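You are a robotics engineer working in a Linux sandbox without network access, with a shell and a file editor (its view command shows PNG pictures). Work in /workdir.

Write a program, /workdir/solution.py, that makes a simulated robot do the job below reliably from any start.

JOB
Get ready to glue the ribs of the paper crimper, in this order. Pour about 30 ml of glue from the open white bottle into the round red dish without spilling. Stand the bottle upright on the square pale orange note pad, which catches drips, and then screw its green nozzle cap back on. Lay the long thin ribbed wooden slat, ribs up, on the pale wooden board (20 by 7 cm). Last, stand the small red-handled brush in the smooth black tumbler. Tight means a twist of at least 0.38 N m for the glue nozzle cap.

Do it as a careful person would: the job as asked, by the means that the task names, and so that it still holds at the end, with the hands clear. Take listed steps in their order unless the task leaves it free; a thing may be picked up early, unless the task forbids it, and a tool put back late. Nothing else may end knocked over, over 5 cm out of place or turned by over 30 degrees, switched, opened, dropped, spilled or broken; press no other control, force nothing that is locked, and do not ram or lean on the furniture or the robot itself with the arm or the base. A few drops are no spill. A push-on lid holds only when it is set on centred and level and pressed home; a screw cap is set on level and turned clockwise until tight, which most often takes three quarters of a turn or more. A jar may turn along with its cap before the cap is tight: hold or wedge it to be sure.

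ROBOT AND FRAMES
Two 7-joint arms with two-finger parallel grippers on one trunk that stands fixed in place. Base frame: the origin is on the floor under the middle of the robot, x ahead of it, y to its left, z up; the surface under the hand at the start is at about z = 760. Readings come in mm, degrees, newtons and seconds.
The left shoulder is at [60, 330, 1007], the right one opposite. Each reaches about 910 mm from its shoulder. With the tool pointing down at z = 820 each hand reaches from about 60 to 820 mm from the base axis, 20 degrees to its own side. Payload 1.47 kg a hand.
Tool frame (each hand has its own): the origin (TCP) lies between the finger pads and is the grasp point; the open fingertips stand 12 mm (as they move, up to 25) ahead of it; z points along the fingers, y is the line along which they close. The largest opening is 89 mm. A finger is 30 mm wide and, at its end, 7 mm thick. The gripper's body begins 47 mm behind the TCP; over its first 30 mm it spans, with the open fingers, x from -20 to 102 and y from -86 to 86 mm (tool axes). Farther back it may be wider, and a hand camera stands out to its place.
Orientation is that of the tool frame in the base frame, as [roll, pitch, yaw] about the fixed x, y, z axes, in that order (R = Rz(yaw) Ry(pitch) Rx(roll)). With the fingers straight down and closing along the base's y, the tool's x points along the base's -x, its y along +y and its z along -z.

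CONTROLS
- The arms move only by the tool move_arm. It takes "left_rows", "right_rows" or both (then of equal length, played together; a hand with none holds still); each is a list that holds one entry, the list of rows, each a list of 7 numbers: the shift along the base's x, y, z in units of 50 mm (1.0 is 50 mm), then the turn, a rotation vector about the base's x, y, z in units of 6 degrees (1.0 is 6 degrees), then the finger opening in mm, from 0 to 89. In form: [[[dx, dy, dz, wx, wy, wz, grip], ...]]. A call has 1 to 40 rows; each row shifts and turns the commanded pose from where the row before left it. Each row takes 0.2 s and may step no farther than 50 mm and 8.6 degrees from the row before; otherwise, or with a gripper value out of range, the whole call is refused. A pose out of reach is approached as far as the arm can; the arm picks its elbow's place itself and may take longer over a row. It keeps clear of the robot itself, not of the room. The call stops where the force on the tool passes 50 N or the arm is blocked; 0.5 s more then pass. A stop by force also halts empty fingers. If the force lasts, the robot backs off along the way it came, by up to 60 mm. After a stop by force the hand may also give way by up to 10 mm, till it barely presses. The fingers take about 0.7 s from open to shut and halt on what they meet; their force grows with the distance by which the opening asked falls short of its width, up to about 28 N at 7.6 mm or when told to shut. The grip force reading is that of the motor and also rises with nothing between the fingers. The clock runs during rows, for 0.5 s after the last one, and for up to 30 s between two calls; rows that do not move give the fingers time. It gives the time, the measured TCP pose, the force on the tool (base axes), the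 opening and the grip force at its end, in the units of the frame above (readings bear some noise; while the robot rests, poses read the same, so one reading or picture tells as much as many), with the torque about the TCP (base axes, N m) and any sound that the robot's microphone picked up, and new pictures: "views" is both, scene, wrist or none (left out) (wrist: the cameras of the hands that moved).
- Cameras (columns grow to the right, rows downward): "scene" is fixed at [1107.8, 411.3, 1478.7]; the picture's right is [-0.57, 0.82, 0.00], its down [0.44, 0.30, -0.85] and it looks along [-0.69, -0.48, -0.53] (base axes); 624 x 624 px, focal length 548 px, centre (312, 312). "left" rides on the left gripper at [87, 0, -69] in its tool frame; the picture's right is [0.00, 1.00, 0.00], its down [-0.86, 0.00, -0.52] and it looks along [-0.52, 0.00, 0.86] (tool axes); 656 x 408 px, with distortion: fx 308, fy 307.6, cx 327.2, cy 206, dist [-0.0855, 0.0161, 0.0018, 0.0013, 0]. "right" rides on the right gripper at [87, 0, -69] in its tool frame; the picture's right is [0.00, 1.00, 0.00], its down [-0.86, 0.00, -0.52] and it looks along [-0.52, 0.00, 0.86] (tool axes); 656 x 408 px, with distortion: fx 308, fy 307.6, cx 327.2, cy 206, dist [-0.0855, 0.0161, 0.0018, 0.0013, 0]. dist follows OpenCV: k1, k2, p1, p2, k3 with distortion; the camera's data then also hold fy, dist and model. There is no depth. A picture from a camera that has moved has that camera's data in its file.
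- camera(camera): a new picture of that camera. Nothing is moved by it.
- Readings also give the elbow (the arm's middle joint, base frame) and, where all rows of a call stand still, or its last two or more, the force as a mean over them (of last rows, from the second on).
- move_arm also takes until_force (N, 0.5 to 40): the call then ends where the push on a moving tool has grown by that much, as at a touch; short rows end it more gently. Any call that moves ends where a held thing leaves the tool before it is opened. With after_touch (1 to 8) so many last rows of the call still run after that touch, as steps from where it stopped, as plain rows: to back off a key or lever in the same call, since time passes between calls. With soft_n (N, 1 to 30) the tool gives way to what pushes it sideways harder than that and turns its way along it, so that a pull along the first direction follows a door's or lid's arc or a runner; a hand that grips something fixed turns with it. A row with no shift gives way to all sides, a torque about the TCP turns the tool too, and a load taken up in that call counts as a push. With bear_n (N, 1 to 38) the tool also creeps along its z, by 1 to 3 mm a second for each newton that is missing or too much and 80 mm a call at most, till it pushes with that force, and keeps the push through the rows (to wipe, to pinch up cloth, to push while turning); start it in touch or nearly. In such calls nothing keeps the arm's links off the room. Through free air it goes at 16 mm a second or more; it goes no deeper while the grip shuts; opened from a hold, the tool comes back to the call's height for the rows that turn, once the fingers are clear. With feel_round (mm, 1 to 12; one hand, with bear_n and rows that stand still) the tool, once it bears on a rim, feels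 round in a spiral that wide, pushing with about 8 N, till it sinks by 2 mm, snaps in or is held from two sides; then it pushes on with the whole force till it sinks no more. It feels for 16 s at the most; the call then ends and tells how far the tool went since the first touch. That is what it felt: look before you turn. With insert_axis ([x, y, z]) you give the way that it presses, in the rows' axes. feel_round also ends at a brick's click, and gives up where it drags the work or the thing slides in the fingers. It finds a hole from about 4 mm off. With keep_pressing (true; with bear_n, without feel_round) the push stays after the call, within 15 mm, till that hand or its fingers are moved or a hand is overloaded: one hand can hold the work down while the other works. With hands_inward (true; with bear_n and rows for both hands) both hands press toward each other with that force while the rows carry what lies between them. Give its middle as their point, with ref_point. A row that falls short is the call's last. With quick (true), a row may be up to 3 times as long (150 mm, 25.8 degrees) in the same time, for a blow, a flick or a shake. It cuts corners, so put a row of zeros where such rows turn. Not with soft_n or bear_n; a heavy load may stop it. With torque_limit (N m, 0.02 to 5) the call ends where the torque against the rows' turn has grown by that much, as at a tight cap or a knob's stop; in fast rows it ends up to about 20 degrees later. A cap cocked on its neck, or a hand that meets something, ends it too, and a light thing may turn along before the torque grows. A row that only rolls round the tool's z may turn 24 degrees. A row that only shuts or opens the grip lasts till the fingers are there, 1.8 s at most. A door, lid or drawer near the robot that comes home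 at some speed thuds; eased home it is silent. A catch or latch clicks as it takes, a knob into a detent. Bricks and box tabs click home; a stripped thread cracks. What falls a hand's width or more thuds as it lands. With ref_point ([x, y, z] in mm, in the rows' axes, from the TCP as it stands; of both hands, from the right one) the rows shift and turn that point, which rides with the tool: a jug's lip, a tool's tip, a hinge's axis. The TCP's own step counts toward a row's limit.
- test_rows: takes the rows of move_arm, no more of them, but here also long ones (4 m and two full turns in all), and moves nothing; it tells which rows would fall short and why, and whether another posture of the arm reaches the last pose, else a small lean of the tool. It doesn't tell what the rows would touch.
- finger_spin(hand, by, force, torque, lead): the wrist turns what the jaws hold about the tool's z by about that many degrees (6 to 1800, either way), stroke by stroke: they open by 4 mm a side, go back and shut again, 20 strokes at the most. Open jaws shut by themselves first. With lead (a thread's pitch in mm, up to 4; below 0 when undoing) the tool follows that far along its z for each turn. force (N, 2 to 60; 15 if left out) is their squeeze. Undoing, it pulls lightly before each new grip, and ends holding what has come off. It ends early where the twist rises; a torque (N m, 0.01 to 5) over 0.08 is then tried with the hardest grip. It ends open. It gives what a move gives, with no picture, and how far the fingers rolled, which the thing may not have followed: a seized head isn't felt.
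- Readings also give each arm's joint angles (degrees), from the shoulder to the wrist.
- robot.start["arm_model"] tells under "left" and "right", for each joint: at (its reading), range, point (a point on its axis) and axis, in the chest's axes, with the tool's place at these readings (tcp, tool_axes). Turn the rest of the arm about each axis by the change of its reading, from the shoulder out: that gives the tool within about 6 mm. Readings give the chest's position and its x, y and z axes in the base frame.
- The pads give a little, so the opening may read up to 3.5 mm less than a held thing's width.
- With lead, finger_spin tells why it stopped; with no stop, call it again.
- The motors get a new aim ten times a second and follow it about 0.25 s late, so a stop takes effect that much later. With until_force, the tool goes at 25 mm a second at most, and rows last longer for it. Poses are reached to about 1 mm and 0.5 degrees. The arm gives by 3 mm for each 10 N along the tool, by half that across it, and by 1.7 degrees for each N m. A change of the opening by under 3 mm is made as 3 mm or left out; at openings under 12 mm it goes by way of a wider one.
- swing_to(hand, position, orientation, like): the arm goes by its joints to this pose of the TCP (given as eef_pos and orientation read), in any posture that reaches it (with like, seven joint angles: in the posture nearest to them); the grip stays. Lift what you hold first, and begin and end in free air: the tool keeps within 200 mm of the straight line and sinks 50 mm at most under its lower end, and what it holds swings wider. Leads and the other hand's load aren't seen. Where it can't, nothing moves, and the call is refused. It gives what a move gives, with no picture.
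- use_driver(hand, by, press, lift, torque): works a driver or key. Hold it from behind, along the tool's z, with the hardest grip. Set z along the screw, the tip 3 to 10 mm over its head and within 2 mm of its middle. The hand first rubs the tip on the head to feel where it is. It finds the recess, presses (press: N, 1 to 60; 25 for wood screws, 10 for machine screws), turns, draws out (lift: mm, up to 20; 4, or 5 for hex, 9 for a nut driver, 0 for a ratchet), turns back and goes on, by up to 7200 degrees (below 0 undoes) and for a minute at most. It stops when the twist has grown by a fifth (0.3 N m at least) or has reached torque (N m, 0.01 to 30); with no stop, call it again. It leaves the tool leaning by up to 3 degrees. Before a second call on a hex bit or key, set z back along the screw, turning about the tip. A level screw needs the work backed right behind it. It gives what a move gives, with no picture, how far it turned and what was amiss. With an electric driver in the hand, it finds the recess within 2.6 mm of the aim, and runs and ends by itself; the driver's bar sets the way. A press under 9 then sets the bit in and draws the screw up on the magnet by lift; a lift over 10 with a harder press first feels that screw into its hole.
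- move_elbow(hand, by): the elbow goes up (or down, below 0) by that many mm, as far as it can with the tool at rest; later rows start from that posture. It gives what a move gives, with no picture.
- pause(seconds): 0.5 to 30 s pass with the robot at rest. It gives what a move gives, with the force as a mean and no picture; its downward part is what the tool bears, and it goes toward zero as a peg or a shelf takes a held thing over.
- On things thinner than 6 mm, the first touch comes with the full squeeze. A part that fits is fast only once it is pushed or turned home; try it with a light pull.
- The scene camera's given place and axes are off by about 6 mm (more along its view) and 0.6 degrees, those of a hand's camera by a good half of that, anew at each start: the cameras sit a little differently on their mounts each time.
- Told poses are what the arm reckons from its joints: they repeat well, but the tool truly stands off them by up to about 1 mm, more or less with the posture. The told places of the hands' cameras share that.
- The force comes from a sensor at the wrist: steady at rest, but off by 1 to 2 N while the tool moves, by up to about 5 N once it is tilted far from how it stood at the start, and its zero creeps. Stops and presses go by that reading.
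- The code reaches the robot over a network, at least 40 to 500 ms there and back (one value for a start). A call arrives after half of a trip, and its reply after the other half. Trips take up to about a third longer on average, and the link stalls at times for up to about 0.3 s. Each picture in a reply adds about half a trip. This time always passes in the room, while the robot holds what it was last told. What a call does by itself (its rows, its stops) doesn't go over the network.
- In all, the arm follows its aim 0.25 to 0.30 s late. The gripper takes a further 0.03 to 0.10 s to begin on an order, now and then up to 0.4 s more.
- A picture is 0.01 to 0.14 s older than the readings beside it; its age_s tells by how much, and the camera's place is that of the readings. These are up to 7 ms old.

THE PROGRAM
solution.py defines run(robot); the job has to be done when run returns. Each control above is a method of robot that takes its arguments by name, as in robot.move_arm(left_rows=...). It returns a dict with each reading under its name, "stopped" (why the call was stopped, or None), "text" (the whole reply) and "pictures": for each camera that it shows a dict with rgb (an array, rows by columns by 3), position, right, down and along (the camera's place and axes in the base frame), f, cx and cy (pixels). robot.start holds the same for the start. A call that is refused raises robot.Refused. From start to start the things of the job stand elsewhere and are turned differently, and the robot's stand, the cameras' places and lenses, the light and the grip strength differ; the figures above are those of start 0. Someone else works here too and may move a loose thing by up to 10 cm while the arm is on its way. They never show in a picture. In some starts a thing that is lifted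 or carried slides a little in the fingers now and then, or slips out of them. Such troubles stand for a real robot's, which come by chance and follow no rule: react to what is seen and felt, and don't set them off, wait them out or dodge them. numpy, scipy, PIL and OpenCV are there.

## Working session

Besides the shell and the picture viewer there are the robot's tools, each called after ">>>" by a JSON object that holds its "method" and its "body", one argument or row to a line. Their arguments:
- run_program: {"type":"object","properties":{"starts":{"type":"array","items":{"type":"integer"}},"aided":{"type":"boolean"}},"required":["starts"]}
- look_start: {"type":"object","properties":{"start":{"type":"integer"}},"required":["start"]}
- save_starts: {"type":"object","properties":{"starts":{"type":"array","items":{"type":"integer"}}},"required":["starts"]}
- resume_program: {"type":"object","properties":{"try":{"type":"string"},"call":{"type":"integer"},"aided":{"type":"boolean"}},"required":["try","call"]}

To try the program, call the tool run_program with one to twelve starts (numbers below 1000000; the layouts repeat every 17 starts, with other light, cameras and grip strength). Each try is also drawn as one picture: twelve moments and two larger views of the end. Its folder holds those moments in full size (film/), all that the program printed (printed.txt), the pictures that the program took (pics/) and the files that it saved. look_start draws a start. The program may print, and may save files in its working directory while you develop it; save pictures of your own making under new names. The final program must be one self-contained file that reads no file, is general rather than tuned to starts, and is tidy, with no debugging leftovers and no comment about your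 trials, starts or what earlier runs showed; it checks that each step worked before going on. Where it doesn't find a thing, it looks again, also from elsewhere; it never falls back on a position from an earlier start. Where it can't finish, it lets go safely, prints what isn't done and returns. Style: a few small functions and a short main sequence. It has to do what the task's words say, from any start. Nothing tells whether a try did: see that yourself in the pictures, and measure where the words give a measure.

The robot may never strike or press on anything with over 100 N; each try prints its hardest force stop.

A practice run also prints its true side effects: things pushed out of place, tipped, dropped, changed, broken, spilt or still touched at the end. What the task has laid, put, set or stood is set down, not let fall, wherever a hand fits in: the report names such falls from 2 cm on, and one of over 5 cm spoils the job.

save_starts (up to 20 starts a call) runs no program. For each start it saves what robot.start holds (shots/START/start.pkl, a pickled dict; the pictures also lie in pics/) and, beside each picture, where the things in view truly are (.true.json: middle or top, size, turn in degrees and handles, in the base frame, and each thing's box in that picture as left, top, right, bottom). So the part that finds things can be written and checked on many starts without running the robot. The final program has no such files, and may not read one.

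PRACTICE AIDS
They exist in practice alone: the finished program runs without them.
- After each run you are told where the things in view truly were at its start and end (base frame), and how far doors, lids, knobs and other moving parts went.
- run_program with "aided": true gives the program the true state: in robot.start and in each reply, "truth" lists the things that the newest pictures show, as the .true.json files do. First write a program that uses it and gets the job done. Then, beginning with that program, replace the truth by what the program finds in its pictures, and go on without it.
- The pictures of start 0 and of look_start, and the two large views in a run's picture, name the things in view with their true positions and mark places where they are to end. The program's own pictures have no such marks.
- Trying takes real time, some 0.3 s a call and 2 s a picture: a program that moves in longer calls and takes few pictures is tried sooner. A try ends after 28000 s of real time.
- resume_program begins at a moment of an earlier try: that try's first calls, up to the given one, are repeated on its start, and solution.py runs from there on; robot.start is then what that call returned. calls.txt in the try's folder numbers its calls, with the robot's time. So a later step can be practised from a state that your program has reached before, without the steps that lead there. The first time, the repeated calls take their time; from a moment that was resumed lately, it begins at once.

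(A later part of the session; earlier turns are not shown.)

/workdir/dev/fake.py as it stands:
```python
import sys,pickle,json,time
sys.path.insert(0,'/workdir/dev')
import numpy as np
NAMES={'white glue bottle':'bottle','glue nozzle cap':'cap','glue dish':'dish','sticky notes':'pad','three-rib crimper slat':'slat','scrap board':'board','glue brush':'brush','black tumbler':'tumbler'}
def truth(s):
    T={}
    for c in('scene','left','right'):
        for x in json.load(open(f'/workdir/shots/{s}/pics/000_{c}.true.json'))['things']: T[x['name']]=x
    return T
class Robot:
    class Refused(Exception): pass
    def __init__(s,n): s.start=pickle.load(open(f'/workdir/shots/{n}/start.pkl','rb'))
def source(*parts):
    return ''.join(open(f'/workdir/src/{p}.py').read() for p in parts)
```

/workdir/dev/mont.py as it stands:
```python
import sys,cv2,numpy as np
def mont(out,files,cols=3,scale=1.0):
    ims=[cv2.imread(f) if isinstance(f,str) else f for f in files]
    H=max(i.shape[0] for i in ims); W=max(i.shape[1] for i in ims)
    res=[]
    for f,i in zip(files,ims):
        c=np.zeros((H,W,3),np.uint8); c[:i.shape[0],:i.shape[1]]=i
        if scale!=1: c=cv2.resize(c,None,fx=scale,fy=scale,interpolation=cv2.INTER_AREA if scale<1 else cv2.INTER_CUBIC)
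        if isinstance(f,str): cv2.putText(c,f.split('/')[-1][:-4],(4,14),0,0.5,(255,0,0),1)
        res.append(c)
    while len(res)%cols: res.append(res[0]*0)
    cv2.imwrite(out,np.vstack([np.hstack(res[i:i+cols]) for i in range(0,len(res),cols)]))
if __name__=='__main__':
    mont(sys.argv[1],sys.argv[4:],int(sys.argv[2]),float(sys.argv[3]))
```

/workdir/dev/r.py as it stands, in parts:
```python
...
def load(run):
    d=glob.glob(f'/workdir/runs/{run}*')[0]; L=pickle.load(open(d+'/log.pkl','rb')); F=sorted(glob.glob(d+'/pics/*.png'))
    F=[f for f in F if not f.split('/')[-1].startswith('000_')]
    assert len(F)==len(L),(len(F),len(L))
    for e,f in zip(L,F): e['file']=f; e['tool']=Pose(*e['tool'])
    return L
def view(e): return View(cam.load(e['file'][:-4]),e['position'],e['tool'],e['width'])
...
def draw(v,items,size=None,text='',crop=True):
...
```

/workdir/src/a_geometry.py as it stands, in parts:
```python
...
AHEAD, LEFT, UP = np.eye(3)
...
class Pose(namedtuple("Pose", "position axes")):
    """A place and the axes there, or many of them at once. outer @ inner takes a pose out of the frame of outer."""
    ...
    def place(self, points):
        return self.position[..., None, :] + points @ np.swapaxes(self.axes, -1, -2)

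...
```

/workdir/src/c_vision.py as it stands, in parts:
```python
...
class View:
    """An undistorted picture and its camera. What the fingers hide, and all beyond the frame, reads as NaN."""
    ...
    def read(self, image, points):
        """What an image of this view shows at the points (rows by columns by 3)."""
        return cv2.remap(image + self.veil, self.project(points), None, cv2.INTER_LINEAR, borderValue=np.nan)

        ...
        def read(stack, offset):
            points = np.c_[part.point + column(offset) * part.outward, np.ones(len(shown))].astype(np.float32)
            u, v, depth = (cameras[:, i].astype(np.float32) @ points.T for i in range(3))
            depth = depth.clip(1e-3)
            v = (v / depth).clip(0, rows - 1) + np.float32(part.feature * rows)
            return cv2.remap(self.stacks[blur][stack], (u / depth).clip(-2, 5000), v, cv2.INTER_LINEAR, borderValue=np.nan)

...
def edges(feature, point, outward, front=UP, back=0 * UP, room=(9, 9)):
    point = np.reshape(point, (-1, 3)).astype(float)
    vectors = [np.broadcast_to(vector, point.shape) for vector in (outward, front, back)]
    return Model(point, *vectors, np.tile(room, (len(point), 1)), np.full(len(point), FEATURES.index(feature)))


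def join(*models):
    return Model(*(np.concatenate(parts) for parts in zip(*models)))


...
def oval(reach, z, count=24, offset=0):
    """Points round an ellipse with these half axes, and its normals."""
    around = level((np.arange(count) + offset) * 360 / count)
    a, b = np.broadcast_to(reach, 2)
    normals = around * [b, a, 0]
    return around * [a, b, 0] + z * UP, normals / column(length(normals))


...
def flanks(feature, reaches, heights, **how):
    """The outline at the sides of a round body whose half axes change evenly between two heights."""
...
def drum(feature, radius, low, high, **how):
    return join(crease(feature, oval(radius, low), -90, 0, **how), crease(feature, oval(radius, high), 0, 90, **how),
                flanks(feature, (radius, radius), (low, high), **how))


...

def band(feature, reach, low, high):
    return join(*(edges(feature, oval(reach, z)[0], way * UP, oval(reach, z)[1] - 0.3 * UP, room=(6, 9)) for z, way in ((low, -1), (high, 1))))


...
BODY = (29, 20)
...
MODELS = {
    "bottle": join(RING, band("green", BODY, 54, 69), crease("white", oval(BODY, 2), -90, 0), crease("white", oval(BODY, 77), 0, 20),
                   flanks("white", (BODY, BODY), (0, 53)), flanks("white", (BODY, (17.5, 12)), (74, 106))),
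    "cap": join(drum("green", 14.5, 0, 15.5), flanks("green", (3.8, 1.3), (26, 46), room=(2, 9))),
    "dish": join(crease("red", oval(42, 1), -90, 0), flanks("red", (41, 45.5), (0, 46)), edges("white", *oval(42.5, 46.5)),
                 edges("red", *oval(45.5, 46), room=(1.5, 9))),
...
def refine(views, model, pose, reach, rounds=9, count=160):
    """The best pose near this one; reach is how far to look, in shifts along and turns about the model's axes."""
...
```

View /workdir/my/m.png

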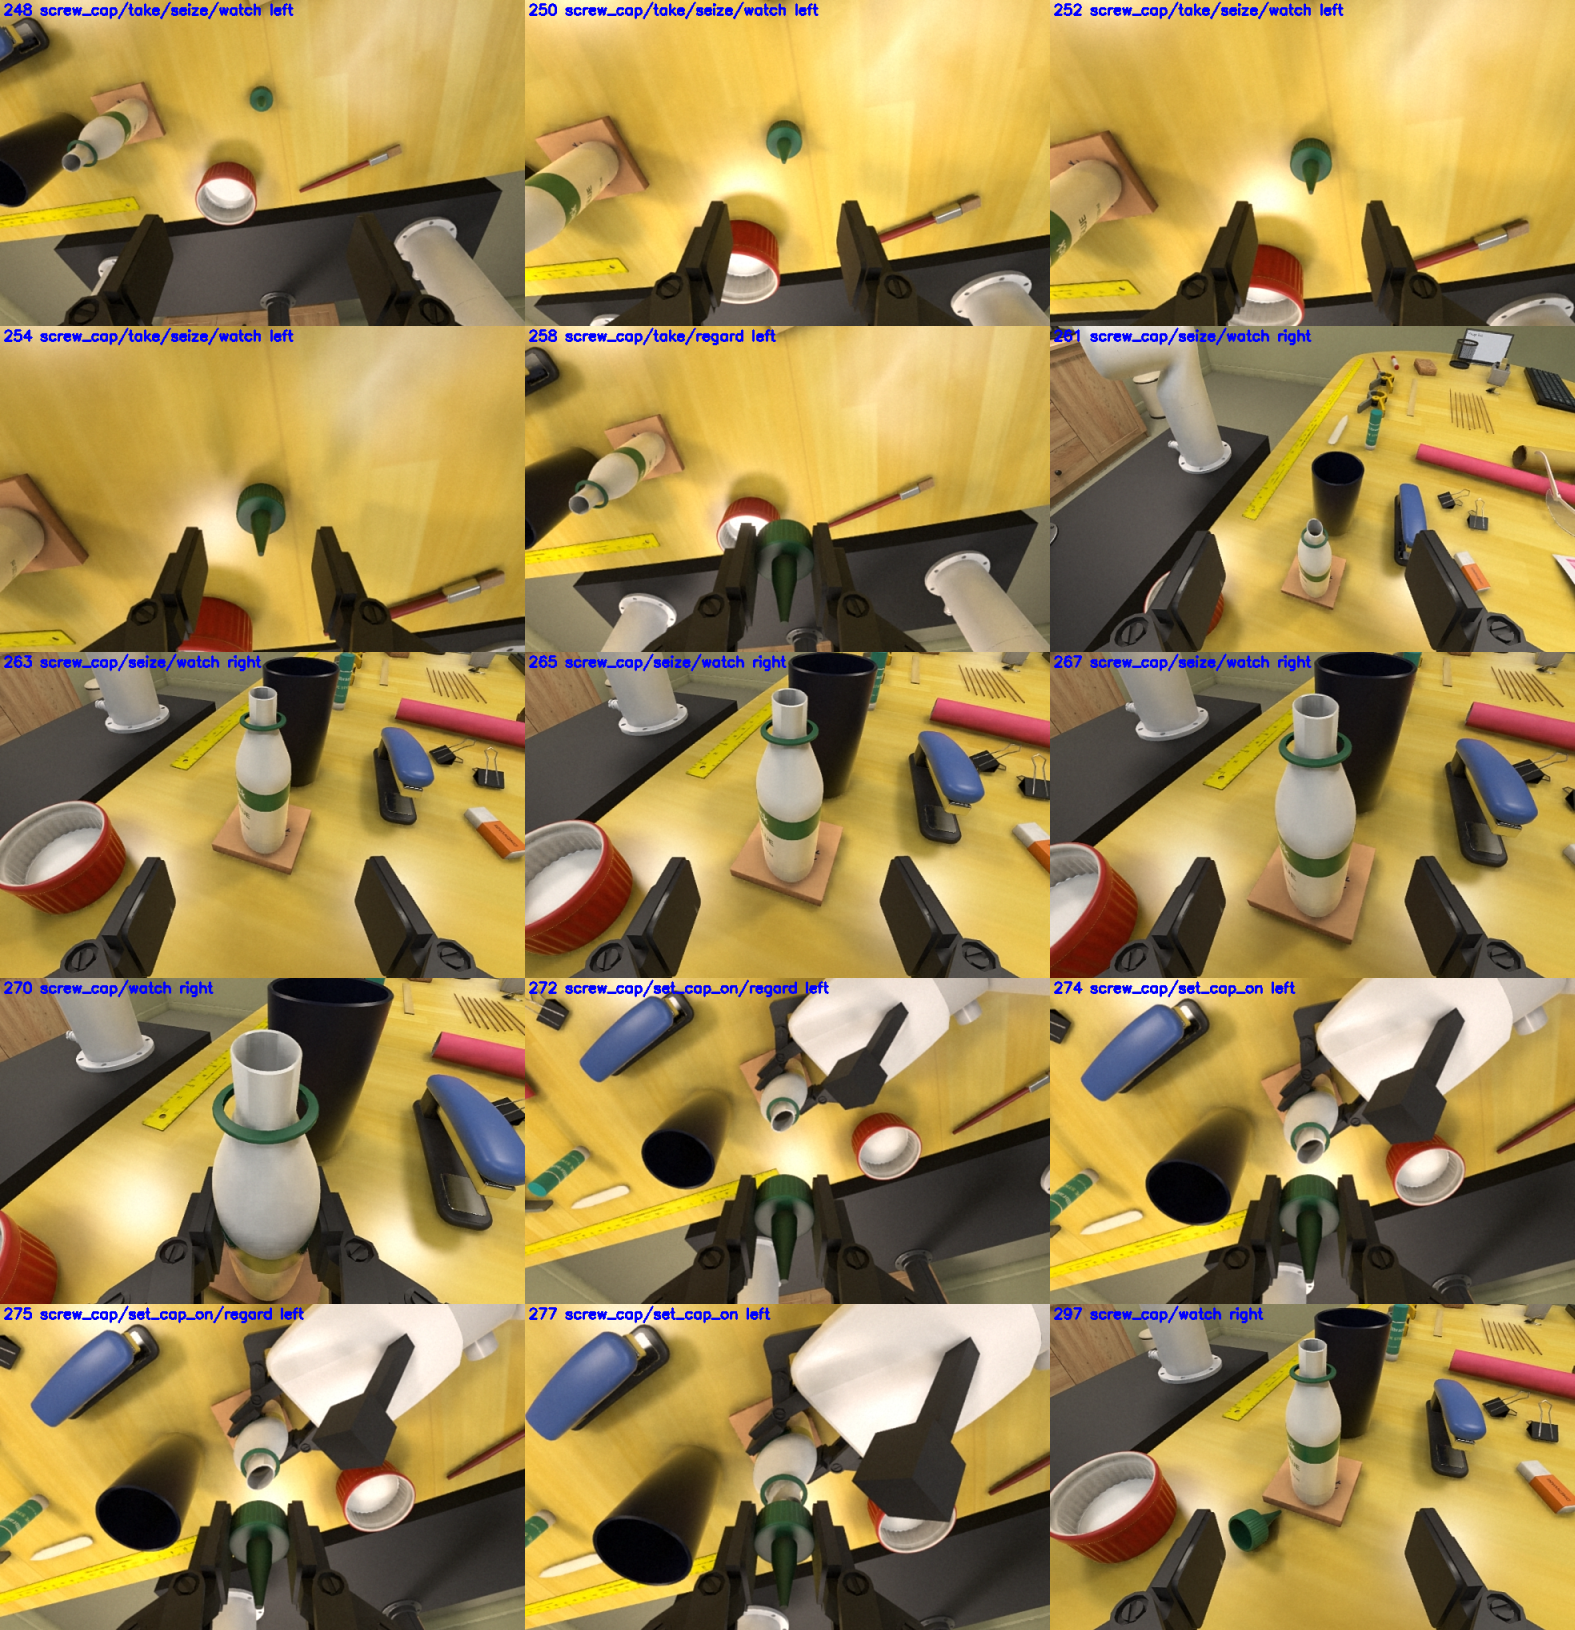

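```bash
cd /workdir && grep -l "torque grew" runs/*/printed.txt; grep -h -B8 -A4 "torque grew" runs/005_start12/printed.txt | cut -c1-260 | head -50; ls -la --time-style=full-iso runs/007_start3[4-8]/printed.txt runs/007_start4*/printed.txt runs/006*/printed.txt | awk '{print $7,$9}'; head -c 1500 runs/008_start0/pics/*270*.json 2>/dev/null | head -30; ls runs/008_start0/
```

```text
runs/006_start22/printed.txt
runs/006_start23/printed.txt
00:29:43.191656262 runs/006_start22/printed.txt
00:29:49.895655960 runs/006_start23/printed.txt
00:38:06.281332665 runs/007_start34/printed.txt
00:37:15.535382886 runs/007_start35/printed.txt
00:35:54.868018317 runs/007_start36/printed.txt
00:35:24.599521304 runs/007_start37/printed.txt
00:37:14.875588062 runs/007_start38/printed.txt
00:38:36.343632318 runs/007_start41/printed.txt
00:38:38.080588027 runs/007_start42/printed.txt
00:36:41.525280266 runs/007_start43/printed.txt
00:37:12.500762441 runs/007_start44/printed.txt
00:35:54.429740477 runs/007_start45/printed.txt
00:38:44.027631973 runs/007_start46/printed.txt
00:35:59.174756329 runs/007_start47/printed.txt
calls.txt
film
film.png
log.pkl
pics
printed.txt
solution.py
```

```bash
cd /workdir/dev && export OMP_NUM_THREADS=1 OPENBLAS_NUM_THREADS=1 && cat > c1.py <<'E'
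from r import *
L=load('008'); out=[]
for e in L:
    if e['n'] in (252,254,258,272,277,297):
        t=e['truth']['cap']; print(e['n'],t)
        v=view(e); v.rgb=255*(v.rgb.clip(0,255)/255)**0.6
        pose=Pose(np.array(t['centre'])-23*UP,np.eye(3))
        out.append(draw(v,[(MODELS['cap'],pose)],size=520,text=str(e['n'])))
mont('/workdir/my/m.png',out,3,1)
E
python c1.py
```

```text
252 {'name': 'glue nozzle cap', 'centre': [410.0, -50.0, 783.0], 'size': [30.0, 30.0, 46.0], 'yaw': 90.0, 'tilt': 0, 'foot_top_z': [760.0, 806.0], 'when': 117}
254 {'name': 'glue nozzle cap', 'centre': [410.0, -50.0, 783.0], 'size': [30.0, 30.0, 46.0], 'yaw': 90.0, 'tilt': 0, 'foot_top_z': [760.0, 806.0], 'when': 118}
258 {'name': 'glue nozzle cap', 'centre': [410.0, -50.0, 984.0], 'size': [30.0, 30.0, 46.0], 'yaw': 90.0, 'tilt': 0, 'foot_top_z': [961.0, 1007.0], 'when': 119}
272 {'name': 'glue nozzle cap', 'centre': [422.0, 123.0, 1010.0], 'size': [30.0, 30.0, 46.0], 'yaw': 81.0, 'tilt': 1, 'foot_top_z': [986.0, 1033.0], 'when': 125}
277 {'name': 'glue nozzle cap', 'centre': [423.0, 125.0, 931.0], 'size': [30.0, 30.0, 46.0], 'yaw': 80.0, 'tilt': 1, 'foot_top_z': [908.0, 954.0], 'when': 128}
297 {'name': 'glue nozzle cap', 'centre': [399.0, 69.0, 771.0], 'size': [30.0, 30.0, 46.0], 'yaw': 162.0, 'tilt': 113, 'foot_top_z': [746.0, 795.0], 'when': 129}
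```

View /workdir/my/m.png

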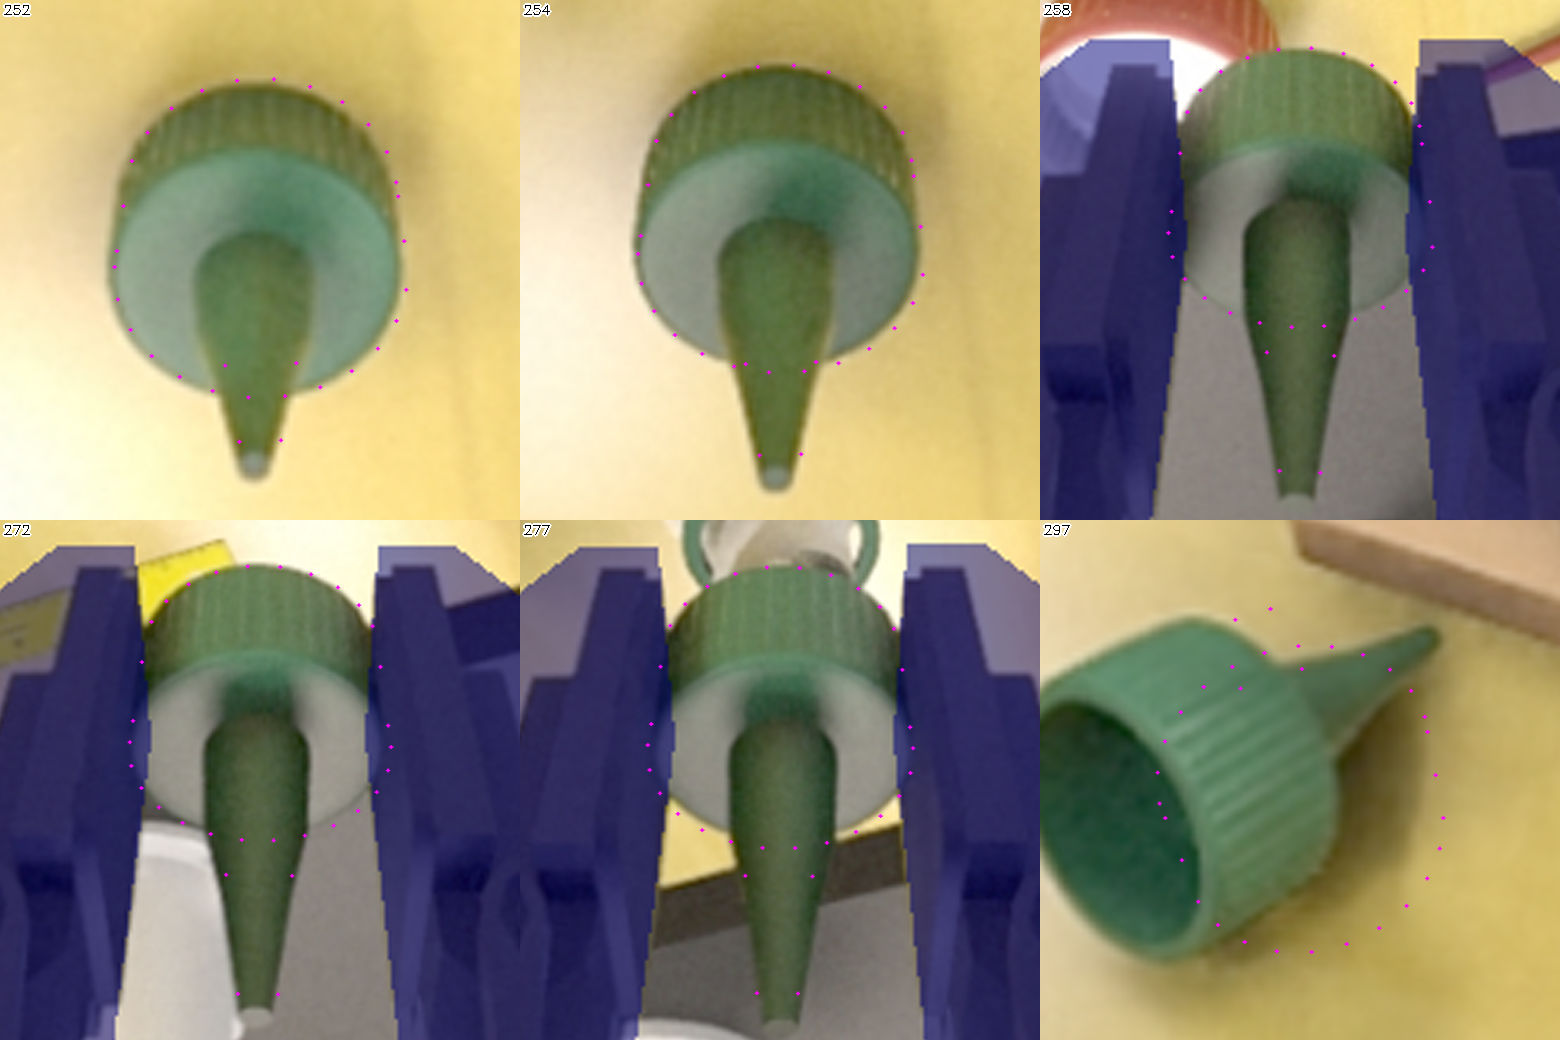

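```bash
cd /workdir && grep -h -B10 -A4 "torque grew" runs/006_start22/printed.txt | cut -c1-240 | head -40
```

```text
touch left t 54.6 [370.5, 94.2, 812.2] [-179.9, -72.0, 92.7] F [0.1, 0.3, 0.0] T [0.01, 0.03, 0.04] w 40.0 28.3 q [85.2, 55.4, -36.4, 92.3, -11.4, 99.9, 142.0] stopped in row 13 (right hand): the force on the tool changed by as much as was 
{'name': 'glue nozzle cap', 'centre': [370.0, 104.0, 900.0], 'size': [30.0, 30.0, 46.0], 'yaw': -180.0, 'tilt': 0, 'foot_top_z': [876.0, 923.0]} {'name': 'white glue bottle', 'centre': [370.0, 104.0, 823.0], 'size': [58.0, 40.0, 126.0], 'ya
stroke0 right t 58.5 [370.2, 104.8, 902.2] [179.9, 0.0, 48.0] F [1.2, -1.5, 4.9] T [0.08, -0.13, 0.02] w 29.6 27.9 q [16.6, 20.7, 42.4, 107.5, -16.4, 58.0, 17.9] None []
{'name': 'glue nozzle cap', 'centre': [370.0, 104.0, 899.0], 'size': [30.0, 30.0, 46.0], 'yaw': 90.0, 'tilt': 0, 'foot_top_z': [875.0, 922.0]} {'name': 'white glue bottle', 'centre': [370.0, 104.0, 823.0], 'size': [58.0, 40.0, 126.0], 'yaw'
back right t 63.2 [369.5, 105.0, 899.8] [179.9, 0.3, 138.3] F [-0.1, 0.1, 0.3] T [0.0, -0.01, 0.0] w 38.3 0.1 q [4.0, 27.1, 58.1, 107.2, -26.7, 60.4, -65.4] None []
regrip right t 64.4 [368.8, 104.6, 899.3] [179.9, 0.2, 138.2] F [0.5, 0.0, 0.3] T [0.02, 0.03, 0.01] w 29.3 27.6 q [4.0, 27.1, 58.0, 107.3, -26.7, 60.4, -65.3] None []
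stroke1 right t 68.2 [370.1, 105.0, 898.3] [-180.0, -0.1, 47.9] F [0.5, -0.6, 4.2] T [-0.13, 0.06, 0.03] w 29.3 28.2 q [17.7, 20.6, 40.9, 107.9, -16.0, 57.2, 17.6] None []
{'name': 'glue nozzle cap', 'centre': [369.0, 104.0, 898.0], 'size': [30.0, 30.0, 46.0], 'yaw': 0.0, 'tilt': 0, 'foot_top_z': [874.0, 921.0]} {'name': 'white glue bottle', 'centre': [370.0, 104.0, 823.0], 'size': [58.0, 40.0, 126.0], 'yaw':
back right t 72.8 [369.3, 104.5, 895.0] [179.9, 0.1, 138.2] F [-0.2, 0.0, -0.3] T [0.0, -0.02, 0.01] w 38.3 0.0 q [6.1, 26.0, 55.2, 107.8, -24.9, 59.1, -66.5] None []
regrip right t 74.0 [368.8, 104.5, 894.2] [-179.7, 0.4, 138.2] F [0.7, 0.4, 0.0] T [0.03, 0.01, 0.02] w 29.3 28.0 q [6.6, 26.4, 54.9, 107.3, -25.2, 59.7, -66.3] None []
stroke2 right t 77.8 [369.7, 104.9, 893.2] [-179.9, -0.3, 58.0] F [0.5, 0.4, 0.1] T [0.03, 0.0, -0.18] w 29.3 28.0 q [18.3, 20.6, 40.1, 108.6, -15.7, 56.0, 7.3] stopped in row 15 (right hand): the torque grew by the amount asked; the comman
{'name': 'glue nozzle cap', 'centre': [369.0, 104.0, 897.0], 'size': [30.0, 30.0, 46.0], 'yaw': -80.0, 'tilt': 0, 'foot_top_z': [874.0, 920.0]} {'name': 'white glue bottle', 'centre': [370.0, 104.0, 823.0], 'size': [58.0, 40.0, 126.0], 'yaw
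{'name': 'glue nozzle cap', 'centre': [370.0, 104.0, 897.0], 'size': [30.0, 30.0, 46.0], 'yaw': -80.0, 'tilt': 0, 'foot_top_z': [874.0, 920.0]} {'name': 'white glue bottle', 'centre': [370.0, 104.0, 823.0], 'size': [58.0, 40.0, 126.0], 'yaw
Plan(cost=np.float64(6.74148735235185), hand='left', choice={'side': np.int64(0), 'along': np.int64(30), 'lean': np.int64(12), 'end': np.int64(0), 'slide': np.int64(0), 'high': np.int64(170)}, joints=array([ -3.8186132 ,  51.63780005,  47.4
       -24.74176953,  87.70669936, 117.97023138]), last=array([  3.04203031,  38.18414547,  55.07098593,  74.57320486,
```

```bash
cd /workdir && grep -v "glue " runs/008_start0/printed.txt | sed -n '1,45p' | cut -c1-210; cd dev; export OMP_NUM_THREADS=1 OPENBLAS_NUM_THREADS=1; cat > c2.py <<'E'
from r import *
L=load('008'); out=[]
for e in L:
    if 'regard' in e['tag'] and 'cap' not in e['tag'] or 'stand_bottle' in e['tag']:
        v=view(e); v.rgb=255*(v.rgb.clip(0,255)/255)**0.8
        name,p0,p1,s,c=e['fits'][0]
        out.append(draw(v,[(MODELS[name],Pose(*p1))],size=450,text=f"{e['n']} {e['tag']} {s:.2f}"))
mont('/workdir/my/m.png',out,3,1)
E
python c2.py
```

```text
[ 14 t=  19.5] find bottle score 0.64/357 [503.0, 29.0, 760.0] -225.0 err [-1.2, 1.2, 0.0] yaw -4 tilt 0/0
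[ 14 t=  19.5] find bottle score 0.37/350 [502.0, 24.0, 770.0] 85.0 err [-2.0, -3.6, 10.0] yaw -54 tilt 0/0
[ 14 t=  19.5] find cap score 0.75/107 [409.0, -49.0, 760.0] 0.0 err [-0.7, 1.1, 0.0] yaw 0 tilt 0/0
[ 14 t=  19.5] find dish score 0.60/114 [281.0, 25.0, 760.0] 0.0 err [-0.2, 0.0, 0.0] yaw 0 tilt 0/0
[ 14 t=  19.5] find pad score 0.84/111 [419.0, 133.0, 760.0] 2.0 err [-0.7, -0.0, -0.0] yaw 0 tilt 0/0
[ 14 t=  19.5] find tumbler score 0.64/47 [412.0, 242.0, 760.0] 0.0 err [-1.1, 0.8, -0.5] yaw -0 tilt 0/0
[ 14 t=  19.5] find board score 0.71/189 [561.0, -148.0, 760.0] -259.0 err [-0.3, 1.6, 0.0] yaw -0 tilt 0/0
[ 14 t=  19.5] find slat score 0.75/210 [709.0, -299.0, 760.0] 87.0 err [0.6, 1.8, 0.5] yaw 0 tilt 0/0
[ 14 t=  19.5] find slat score 0.71/208 [705.0, -290.0, 772.0] 87.0 err [-2.7, 11.1, 12.5] yaw 0 tilt 0/0
[ 14 t=  19.5] find brush score 0.73/61 [276.0, -162.0, 760.0] -72.0 err [-0.5, 1.5, 0.0] yaw -0 tilt 0/0
[ 14 t=  19.5] survey bottle score 0.59/359 moved [-0.2, -0.1, 0.0] [0.0, 0.0, 2.0] err [-1.1, 1.2, 0.0] yaw -3 tilt 0/0
[ 14 t=  19.5] pour_glue/take/swing plan 0.6 right {'side': 0, 'skew': -5, 'pitch': 25, 'spout': 100, 'stand': 80} [155.0, -70.0, -102.0, 64.0, -2.0, 94.0, -93.0]
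[ 16 t=  45.8] pour_glue/take/seize/watch bottle score 0.61/80 moved [-1.6, -0.4, 0.0] [0.0, 0.0, -0.0] err [0.4, 0.3, 0.0] yaw -3 tilt 0/0
[ 18 t=  47.8] pour_glue/take/seize/watch bottle score 0.67/74 moved [0.4, 0.4, 0.0] [0.0, 0.0, 1.0] err [-0.2, 0.3, 0.0] yaw -2 tilt 0/0
[ 20 t=  49.0] pour_glue/take/seize/watch bottle score 0.67/70 moved [0.1, -0.2, 0.0] [0.0, 0.0, 1.0] err [-0.1, 0.5, 0.0] yaw -1 tilt 0/0
[ 22 t=  50.2] pour_glue/take/seize/watch bottle score 0.60/67 moved [0.1, 0.5, 0.0] [0.0, 0.0, -1.0] err [-0.5, 0.2, 0.0] yaw -2 tilt 0/0
[ 24 t=  53.4] pour_glue/take/seize/jaws right [503.2, 28.5, 815.9] [179.0, -65.1, 132.6] F [0.5, -0.1, -0.3] T [0.03, 0.07, 0.02] w 39.1 
[ 26 t=  55.5] pour_glue/take/regard bottle score 0.40/43 moved [2.5, -0.0, -1.9] [-0.0, -1.0, 0.0] err [-0.6, 0.7, -2.0] yaw -9 tilt 1/0
[ 29 t=  60.7] pour_glue/watch dish score 0.53/47 moved [-0.9, -0.2, 0.0] [0.0, 0.0, 0.0] err [-1.1, -0.2, 0.0] yaw -0 tilt 0/0
[ 31 t=  62.0] pour_glue/watch dish score 0.41/39 moved [0.2, 0.4, 0.0] [0.0, 0.0, 2.0] err [-1.0, 0.2, 0.0] yaw 0 tilt 0/0
[ 32 t=  62.0] pour_glue/regard bottle score 0.39/43 moved [0.5, 0.0, 0.1] [-0.0, -0.0, -0.0] err [0.0, -0.1, -2.8] yaw -14 tilt 55/56
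[230 t= 177.4] stand_bottle/take plan 0.1 right {'side': 0, 'skew': 0, 'pitch': 25, 'spout': -160, 'stand': 110} [107.0, -62.0, -74.0, 164.0, 1.0, 10.0, -72.0]
[232 t= 178.4] stand_bottle/take/regard bottle score 0.36/43 moved [-0.1, -0.0, -0.9] [-0.0, 0.0, 0.0] err [-0.4, 1.9, -2.2] yaw -8 tilt 1/1
[234 t= 180.9] stand_bottle/regard bottle score 0.41/45 moved [1.0, -0.0, 1.1] [-0.0, -0.0, -0.0] err [-0.3, 2.2, -1.9] yaw -8 tilt 0/1
[237 t= 186.8] stand_bottle/touch_down/move right [419.6, 130.7, 830.5] [178.8, -63.8, 111.3] F [0.0, -0.2, 0.4] T [-0.01, 0.07, 0.05] w 39.1 stopped in row 7 (right hand): the force on the tool changed by as m
[237 t= 186.8] stand_bottle/watch_from_aside/swing plan 1.7 left {'heading': -130, 'pitch': 40, 'distance': 330} [135.0, -85.0, -110.0, 59.0, -2.0, 115.0, -111.0]
[239 t= 190.2] stand_bottle/watch_from_aside/watch pad score 0.31/28 moved [-0.3, 1.3, 0.0] [0.0, 0.0, -2.0] err [-1.1, 1.3, -0.0] yaw -1 tilt 0/0
[243 t= 196.4] stand_bottle/watch bottle score 0.47/75 moved [-5.8, 0.7, 0.0] [0.0, 0.0, 1.0] err [-0.9, 0.8, 0.0] yaw -9 tilt 0/0
[246 t= 201.6] screw_cap/plan_holds plan 8.2 left {'side': 0, 'skew': -15, 'pitch': 18} [73.0, 64.0, -44.0, 42.0, -18.0, 135.0, 119.0]
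[246 t= 201.6] screw_cap/plan_holds plan 3.2 right {'side': 180} [53.0, 21.0, -2.0, 82.0, 1.0, 77.0, -90.0]
[246 t= 201.6] screw_cap/plan_holds plan 0.5 right {'side': 0, 'skew': 0, 'pitch': 15} [75.0, 36.0, -72.0, 113.0, 96.0, 112.0, -131.0]
[246 t= 201.6] screw_cap/plan_holds plan 0.6 left {'side': 0} [127.0, -64.0, -63.0, 118.0, -54.0, 99.0, 51.0]
[246 t= 201.6] screw_cap/take/swing plan 0.2 left {'heading': -10} [62.0, 8.0, -15.0, 101.0, 2.0, 72.0, 36.0]
[248 t= 206.0] screw_cap/take/seize/watch cap score 0.51/32 moved [-1.1, 0.5, 0.0] [0.0, 0.0, -0.0] err [-1.8, 1.5, 0.0] yaw 0 tilt 0/0
[250 t= 208.7] screw_cap/take/seize/watch cap score 0.50/32 moved [0.9, -0.5, 0.0] [0.0, 0.0, -0.0] err [-1.0, 1.1, 0.0] yaw 0 tilt 0/0
[252 t= 209.9] screw_cap/take/seize/watch cap score 0.48/32 moved [0.4, -0.3, 0.0] [0.0, 0.0, -1.0] err [-0.6, 0.7, 0.0] yaw -0 tilt 0/0
[254 t= 211.1] screw_cap/take/seize/watch cap score 0.44/32 moved [0.4, -0.1, 0.0] [0.0, 0.0, -0.0] err [-0.2, 0.6, 0.0] yaw 0 tilt 0/0
[256 t= 214.0] screw_cap/take/seize/jaws left [409.6, -49.6, 786.7] [179.9, -0.1, -10.3] F [0.3, 0.0, 0.2] T [-0.01, 0.04, 0.0] w 29.2 
[258 t= 216.5] screw_cap/take/regard cap score 0.29/20 moved [-0.7, 0.0, -0.2] [-0.0, 0.0, -0.0] err [-1.1, 1.0, -1.0] yaw 0 tilt 0/0
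[259 t= 219.4] screw_cap/plan_holds plan 0.5 right {'side': 0, 'skew': 0, 'pitch': 15} [-17.0, 19.0, 38.0, 114.0, 68.0, 75.0, -126.0]
[259 t= 219.4] screw_cap/plan_holds plan 0.6 left {'side': 0} [73.0, -16.0, -39.0, 122.0, -11.0, 70.0, 15.0]
[261 t= 223.3] screw_cap/seize/watch bottle score 0.45/86 moved [-0.9, -0.9, 0.0] [0.0, 0.0, 2.0] err [0.2, 0.3, 0.0] yaw -7 tilt 0/0
[263 t= 225.3] screw_cap/seize/watch bottle score 0.58/71 moved [0.1, 0.2, 0.0] [0.0, 0.0, -0.0] err [0.0, 0.3, 0.0] yaw -7 tilt 0/0
[265 t= 226.5] screw_cap/seize/watch bottle score 0.56/69 moved [0.2, -0.1, 0.0] [0.0, 0.0, 0.0] err [0.1, 0.6, 0.0] yaw -7 tilt 0/0
[267 t= 227.7] screw_cap/seize/watch bottle score 0.52/66 moved [-0.2, 0.0, 0.0] [0.0, 0.0, 1.0] err [0.1, 0.4, 0.0] yaw -6 tilt 0/0
```

View /workdir/my/m.png

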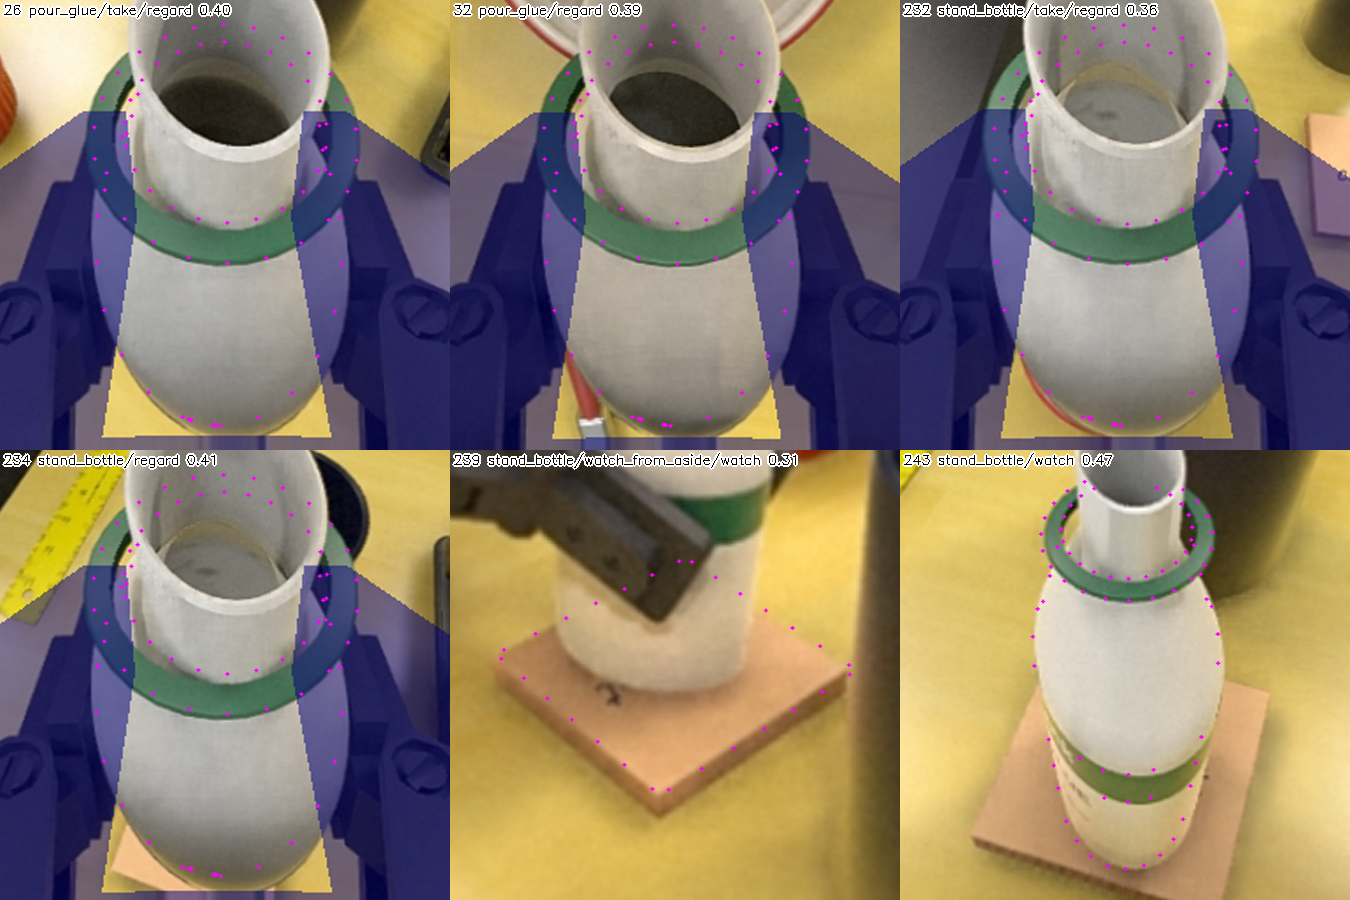

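```bash
cd /workdir && python - <<'E'
import re
p='src/c_vision.py'; s=open(p).read()
s=s.replace('''def band(feature, reach, low, high):
    return join(*(edges(feature, oval(reach, z)[0], way * UP, oval(reach, z)[1] - 0.3 * UP, room=(6, 9)) for z, way in ((low, -1), (high, 1))))
''','''def border(feature, section, outward):
    """The near half of a line round a body, at which its colour ends."""
    return edges(feature, section[0], outward, section[1] - 0.3 * UP, room=(6, 9))
''')
s=s.replace('''band("green", BODY, 54, 69), crease''','''border("green", oval(BODY, 54), -UP), border("green", oval(BODY, 69), UP),
                   crease''')
s=s.replace('''    "cap": join(drum("green", 14.5, 0, 15.5), flanks("green", (3.8, 1.3), (26, 46), room=(2, 9))),''','''    "cap": join(drum("green", 14.5, 0, 15.5), flanks("green", (4.3, 1.3), (26, 46), room=(2, 9)), border("green", oval(1.3, 46, 6), UP)),''')
open(p,'w').write(s)
E
cd dev; export OMP_NUM_THREADS=1 OPENBLAS_NUM_THREADS=1; cat > c3.py <<'E'
from r import *
L=load('008'); out=[]
C={'bottle':63,'cap':23}
for e in L:
    if e['fits'] and e['fits'][0][0] in C and e['tag']!='survey':
        name,p0,p1,s,c=e['fits'][0]; inhand='regard' in e['tag']
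        t=e['truth'][name]; res=[]
        for mask in (1,0):
            v=View(cam.load(e['file'][:-4]),e['position'],e['tool'] if mask else None,e['width'])
            f=refine([v],MODELS[name],Pose(*p0),(6,0,6,0,4,0) if inhand else (9,9,0,0,0,3),12)
            res.append(f"{f.score:.2f} {f.pose.place(np.array([[0,0,C[name]]]))[0]-t['centre']} tilt {np.degrees(np.arccos(f.pose.axes[2,2].clip(-1,1))):.1f}/{t['tilt']}")
        print(e['n'],e['tag'][-22:],name,t['centre'],' | '.join(res))
E
python c3.py
```

```text
16 _glue/take/seize/watch bottle [504.0, 28.0, 823.0] 0.61 [0.35 0.28 0.  ] tilt 0.0/0 | 0.61 [0.35 0.26 0.  ] tilt 0.0/0
18 _glue/take/seize/watch bottle [504.0, 28.0, 823.0] 0.66 [-0.17  0.29  0.  ] tilt 0.0/0 | 0.67 [-0.2   0.19  0.  ] tilt 0.0/0
20 _glue/take/seize/watch bottle [504.0, 28.0, 823.0] 0.67 [-0.15  0.38  0.  ] tilt 0.0/0 | 0.67 [-0.11  0.41  0.  ] tilt 0.0/0
22 _glue/take/seize/watch bottle [504.0, 28.0, 823.0] 0.61 [-0.54  0.13  0.  ] tilt 0.0/0 | 0.61 [-0.56  0.18  0.  ] tilt 0.0/0
26 pour_glue/take/regard bottle [504.0, 28.0, 973.0] 0.40 [-0.84  0.95 -2.25] tilt 1.0/0 | 0.44 [ 0.25 -0.28  0.61] tilt 0.8/0
32 pour_glue/regard bottle [290.0, -32.0, 851.0] 0.39 [ 0.01 -0.1  -2.85] tilt 54.7/56 | 0.49 [-0.03  0.11 -2.1 ] tilt 54.9/56
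232 and_bottle/take/regard bottle [282.0, 12.0, 975.0] 0.36 [-0.43  1.99 -2.01] tilt 0.5/1 | 0.43 [-0.34  1.62  1.42] tilt 1.1/1
234 stand_bottle/regard bottle [419.0, 132.0, 975.0] 0.40 [-0.14  1.74 -1.86] tilt 0.1/1 | 0.45 [-0.08  1.58  0.52] tilt 1.3/1
243 stand_bottle/watch bottle [421.0, 126.0, 833.0] 0.47 [-0.02  0.63  0.  ] tilt 0.0/0 | 0.47 [-0.92  0.88  0.  ] tilt 0.0/0
248 w_cap/take/seize/watch cap [410.0, -50.0, 783.0] 0.49 [-1.91  1.56  0.  ] tilt 0.0/0 | 0.49 [-1.87  1.55  0.  ] tilt 0.0/0
250 w_cap/take/seize/watch cap [410.0, -50.0, 783.0] 0.50 [-0.93  1.13  0.  ] tilt 0.0/0 | 0.50 [-0.9   1.12  0.  ] tilt 0.0/0
252 w_cap/take/seize/watch cap [410.0, -50.0, 783.0] 0.48 [-0.54  0.76  0.  ] tilt 0.0/0 | 0.48 [-0.57  0.78  0.  ] tilt 0.0/0
254 w_cap/take/seize/watch cap [410.0, -50.0, 783.0] 0.44 [-0.13  0.49  0.  ] tilt 0.0/0 | 0.44 [-0.13  0.51  0.  ] tilt 0.0/0
258 screw_cap/take/regard cap [410.0, -50.0, 984.0] 0.32 [-1.3   1.02 -1.76] tilt 2.1/0 | 0.35 [-1.05  0.98 -1.61] tilt 2.9/0
261 screw_cap/seize/watch bottle [421.0, 126.0, 833.0] 0.45 [0.24 0.34 0.  ] tilt 0.0/0 | 0.45 [0.25 0.31 0.  ] tilt 0.0/0
263 screw_cap/seize/watch bottle [421.0, 126.0, 833.0] 0.58 [0.   0.29 0.  ] tilt 0.0/0 | 0.58 [0.05 0.31 0.  ] tilt 0.0/0
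265 screw_cap/seize/watch bottle [421.0, 126.0, 833.0] 0.56 [0.13 0.44 0.  ] tilt 0.0/0 | 0.56 [0.12 0.47 0.  ] tilt 0.0/0
267 screw_cap/seize/watch bottle [421.0, 126.0, 833.0] 0.52 [0.18 0.41 0.  ] tilt 0.0/0 | 0.52 [0.18 0.41 0.  ] tilt 0.0/0
270 screw_cap/watch bottle [421.0, 126.0, 833.0] 0.44 [-0.42 -0.76  0.  ] tilt 0.0/0 | 0.41 [-0.62 -0.41  0.  ] tilt 0.0/0
272 _cap/set_cap_on/regard cap [422.0, 123.0, 1010.0] 0.34 [-3.03  1.63 -3.47] tilt 1.8/1 | 0.34 [-1.08  0.9  -1.8 ] tilt 2.6/1
274 screw_cap/set_cap_on bottle [421.0, 126.0, 833.0] 0.38 [-0.22  0.3   0.  ] tilt 0.0/0 | 0.38 [-0.19  0.29  0.  ] tilt 0.0/0
275 _cap/set_cap_on/regard cap [422.0, 126.0, 967.0] 0.35 [-2.47  1.33 -2.98] tilt 0.8/1 | 0.36 [-1.11  0.81 -1.84] tilt 1.7/1
277 screw_cap/set_cap_on bottle [421.0, 126.0, 833.0] 0.37 [0.22 0.34 0.  ] tilt 0.0/0 | 0.38 [0.16 0.12 0.  ] tilt 0.0/0
297 screw_cap/watch cap [399.0, 69.0, 771.0] 0.22 [ 25.77  47.45 136.  ] tilt 0.0/113 | 0.24 [ 25.7   47.67 136.  ] tilt 0.0/113
```

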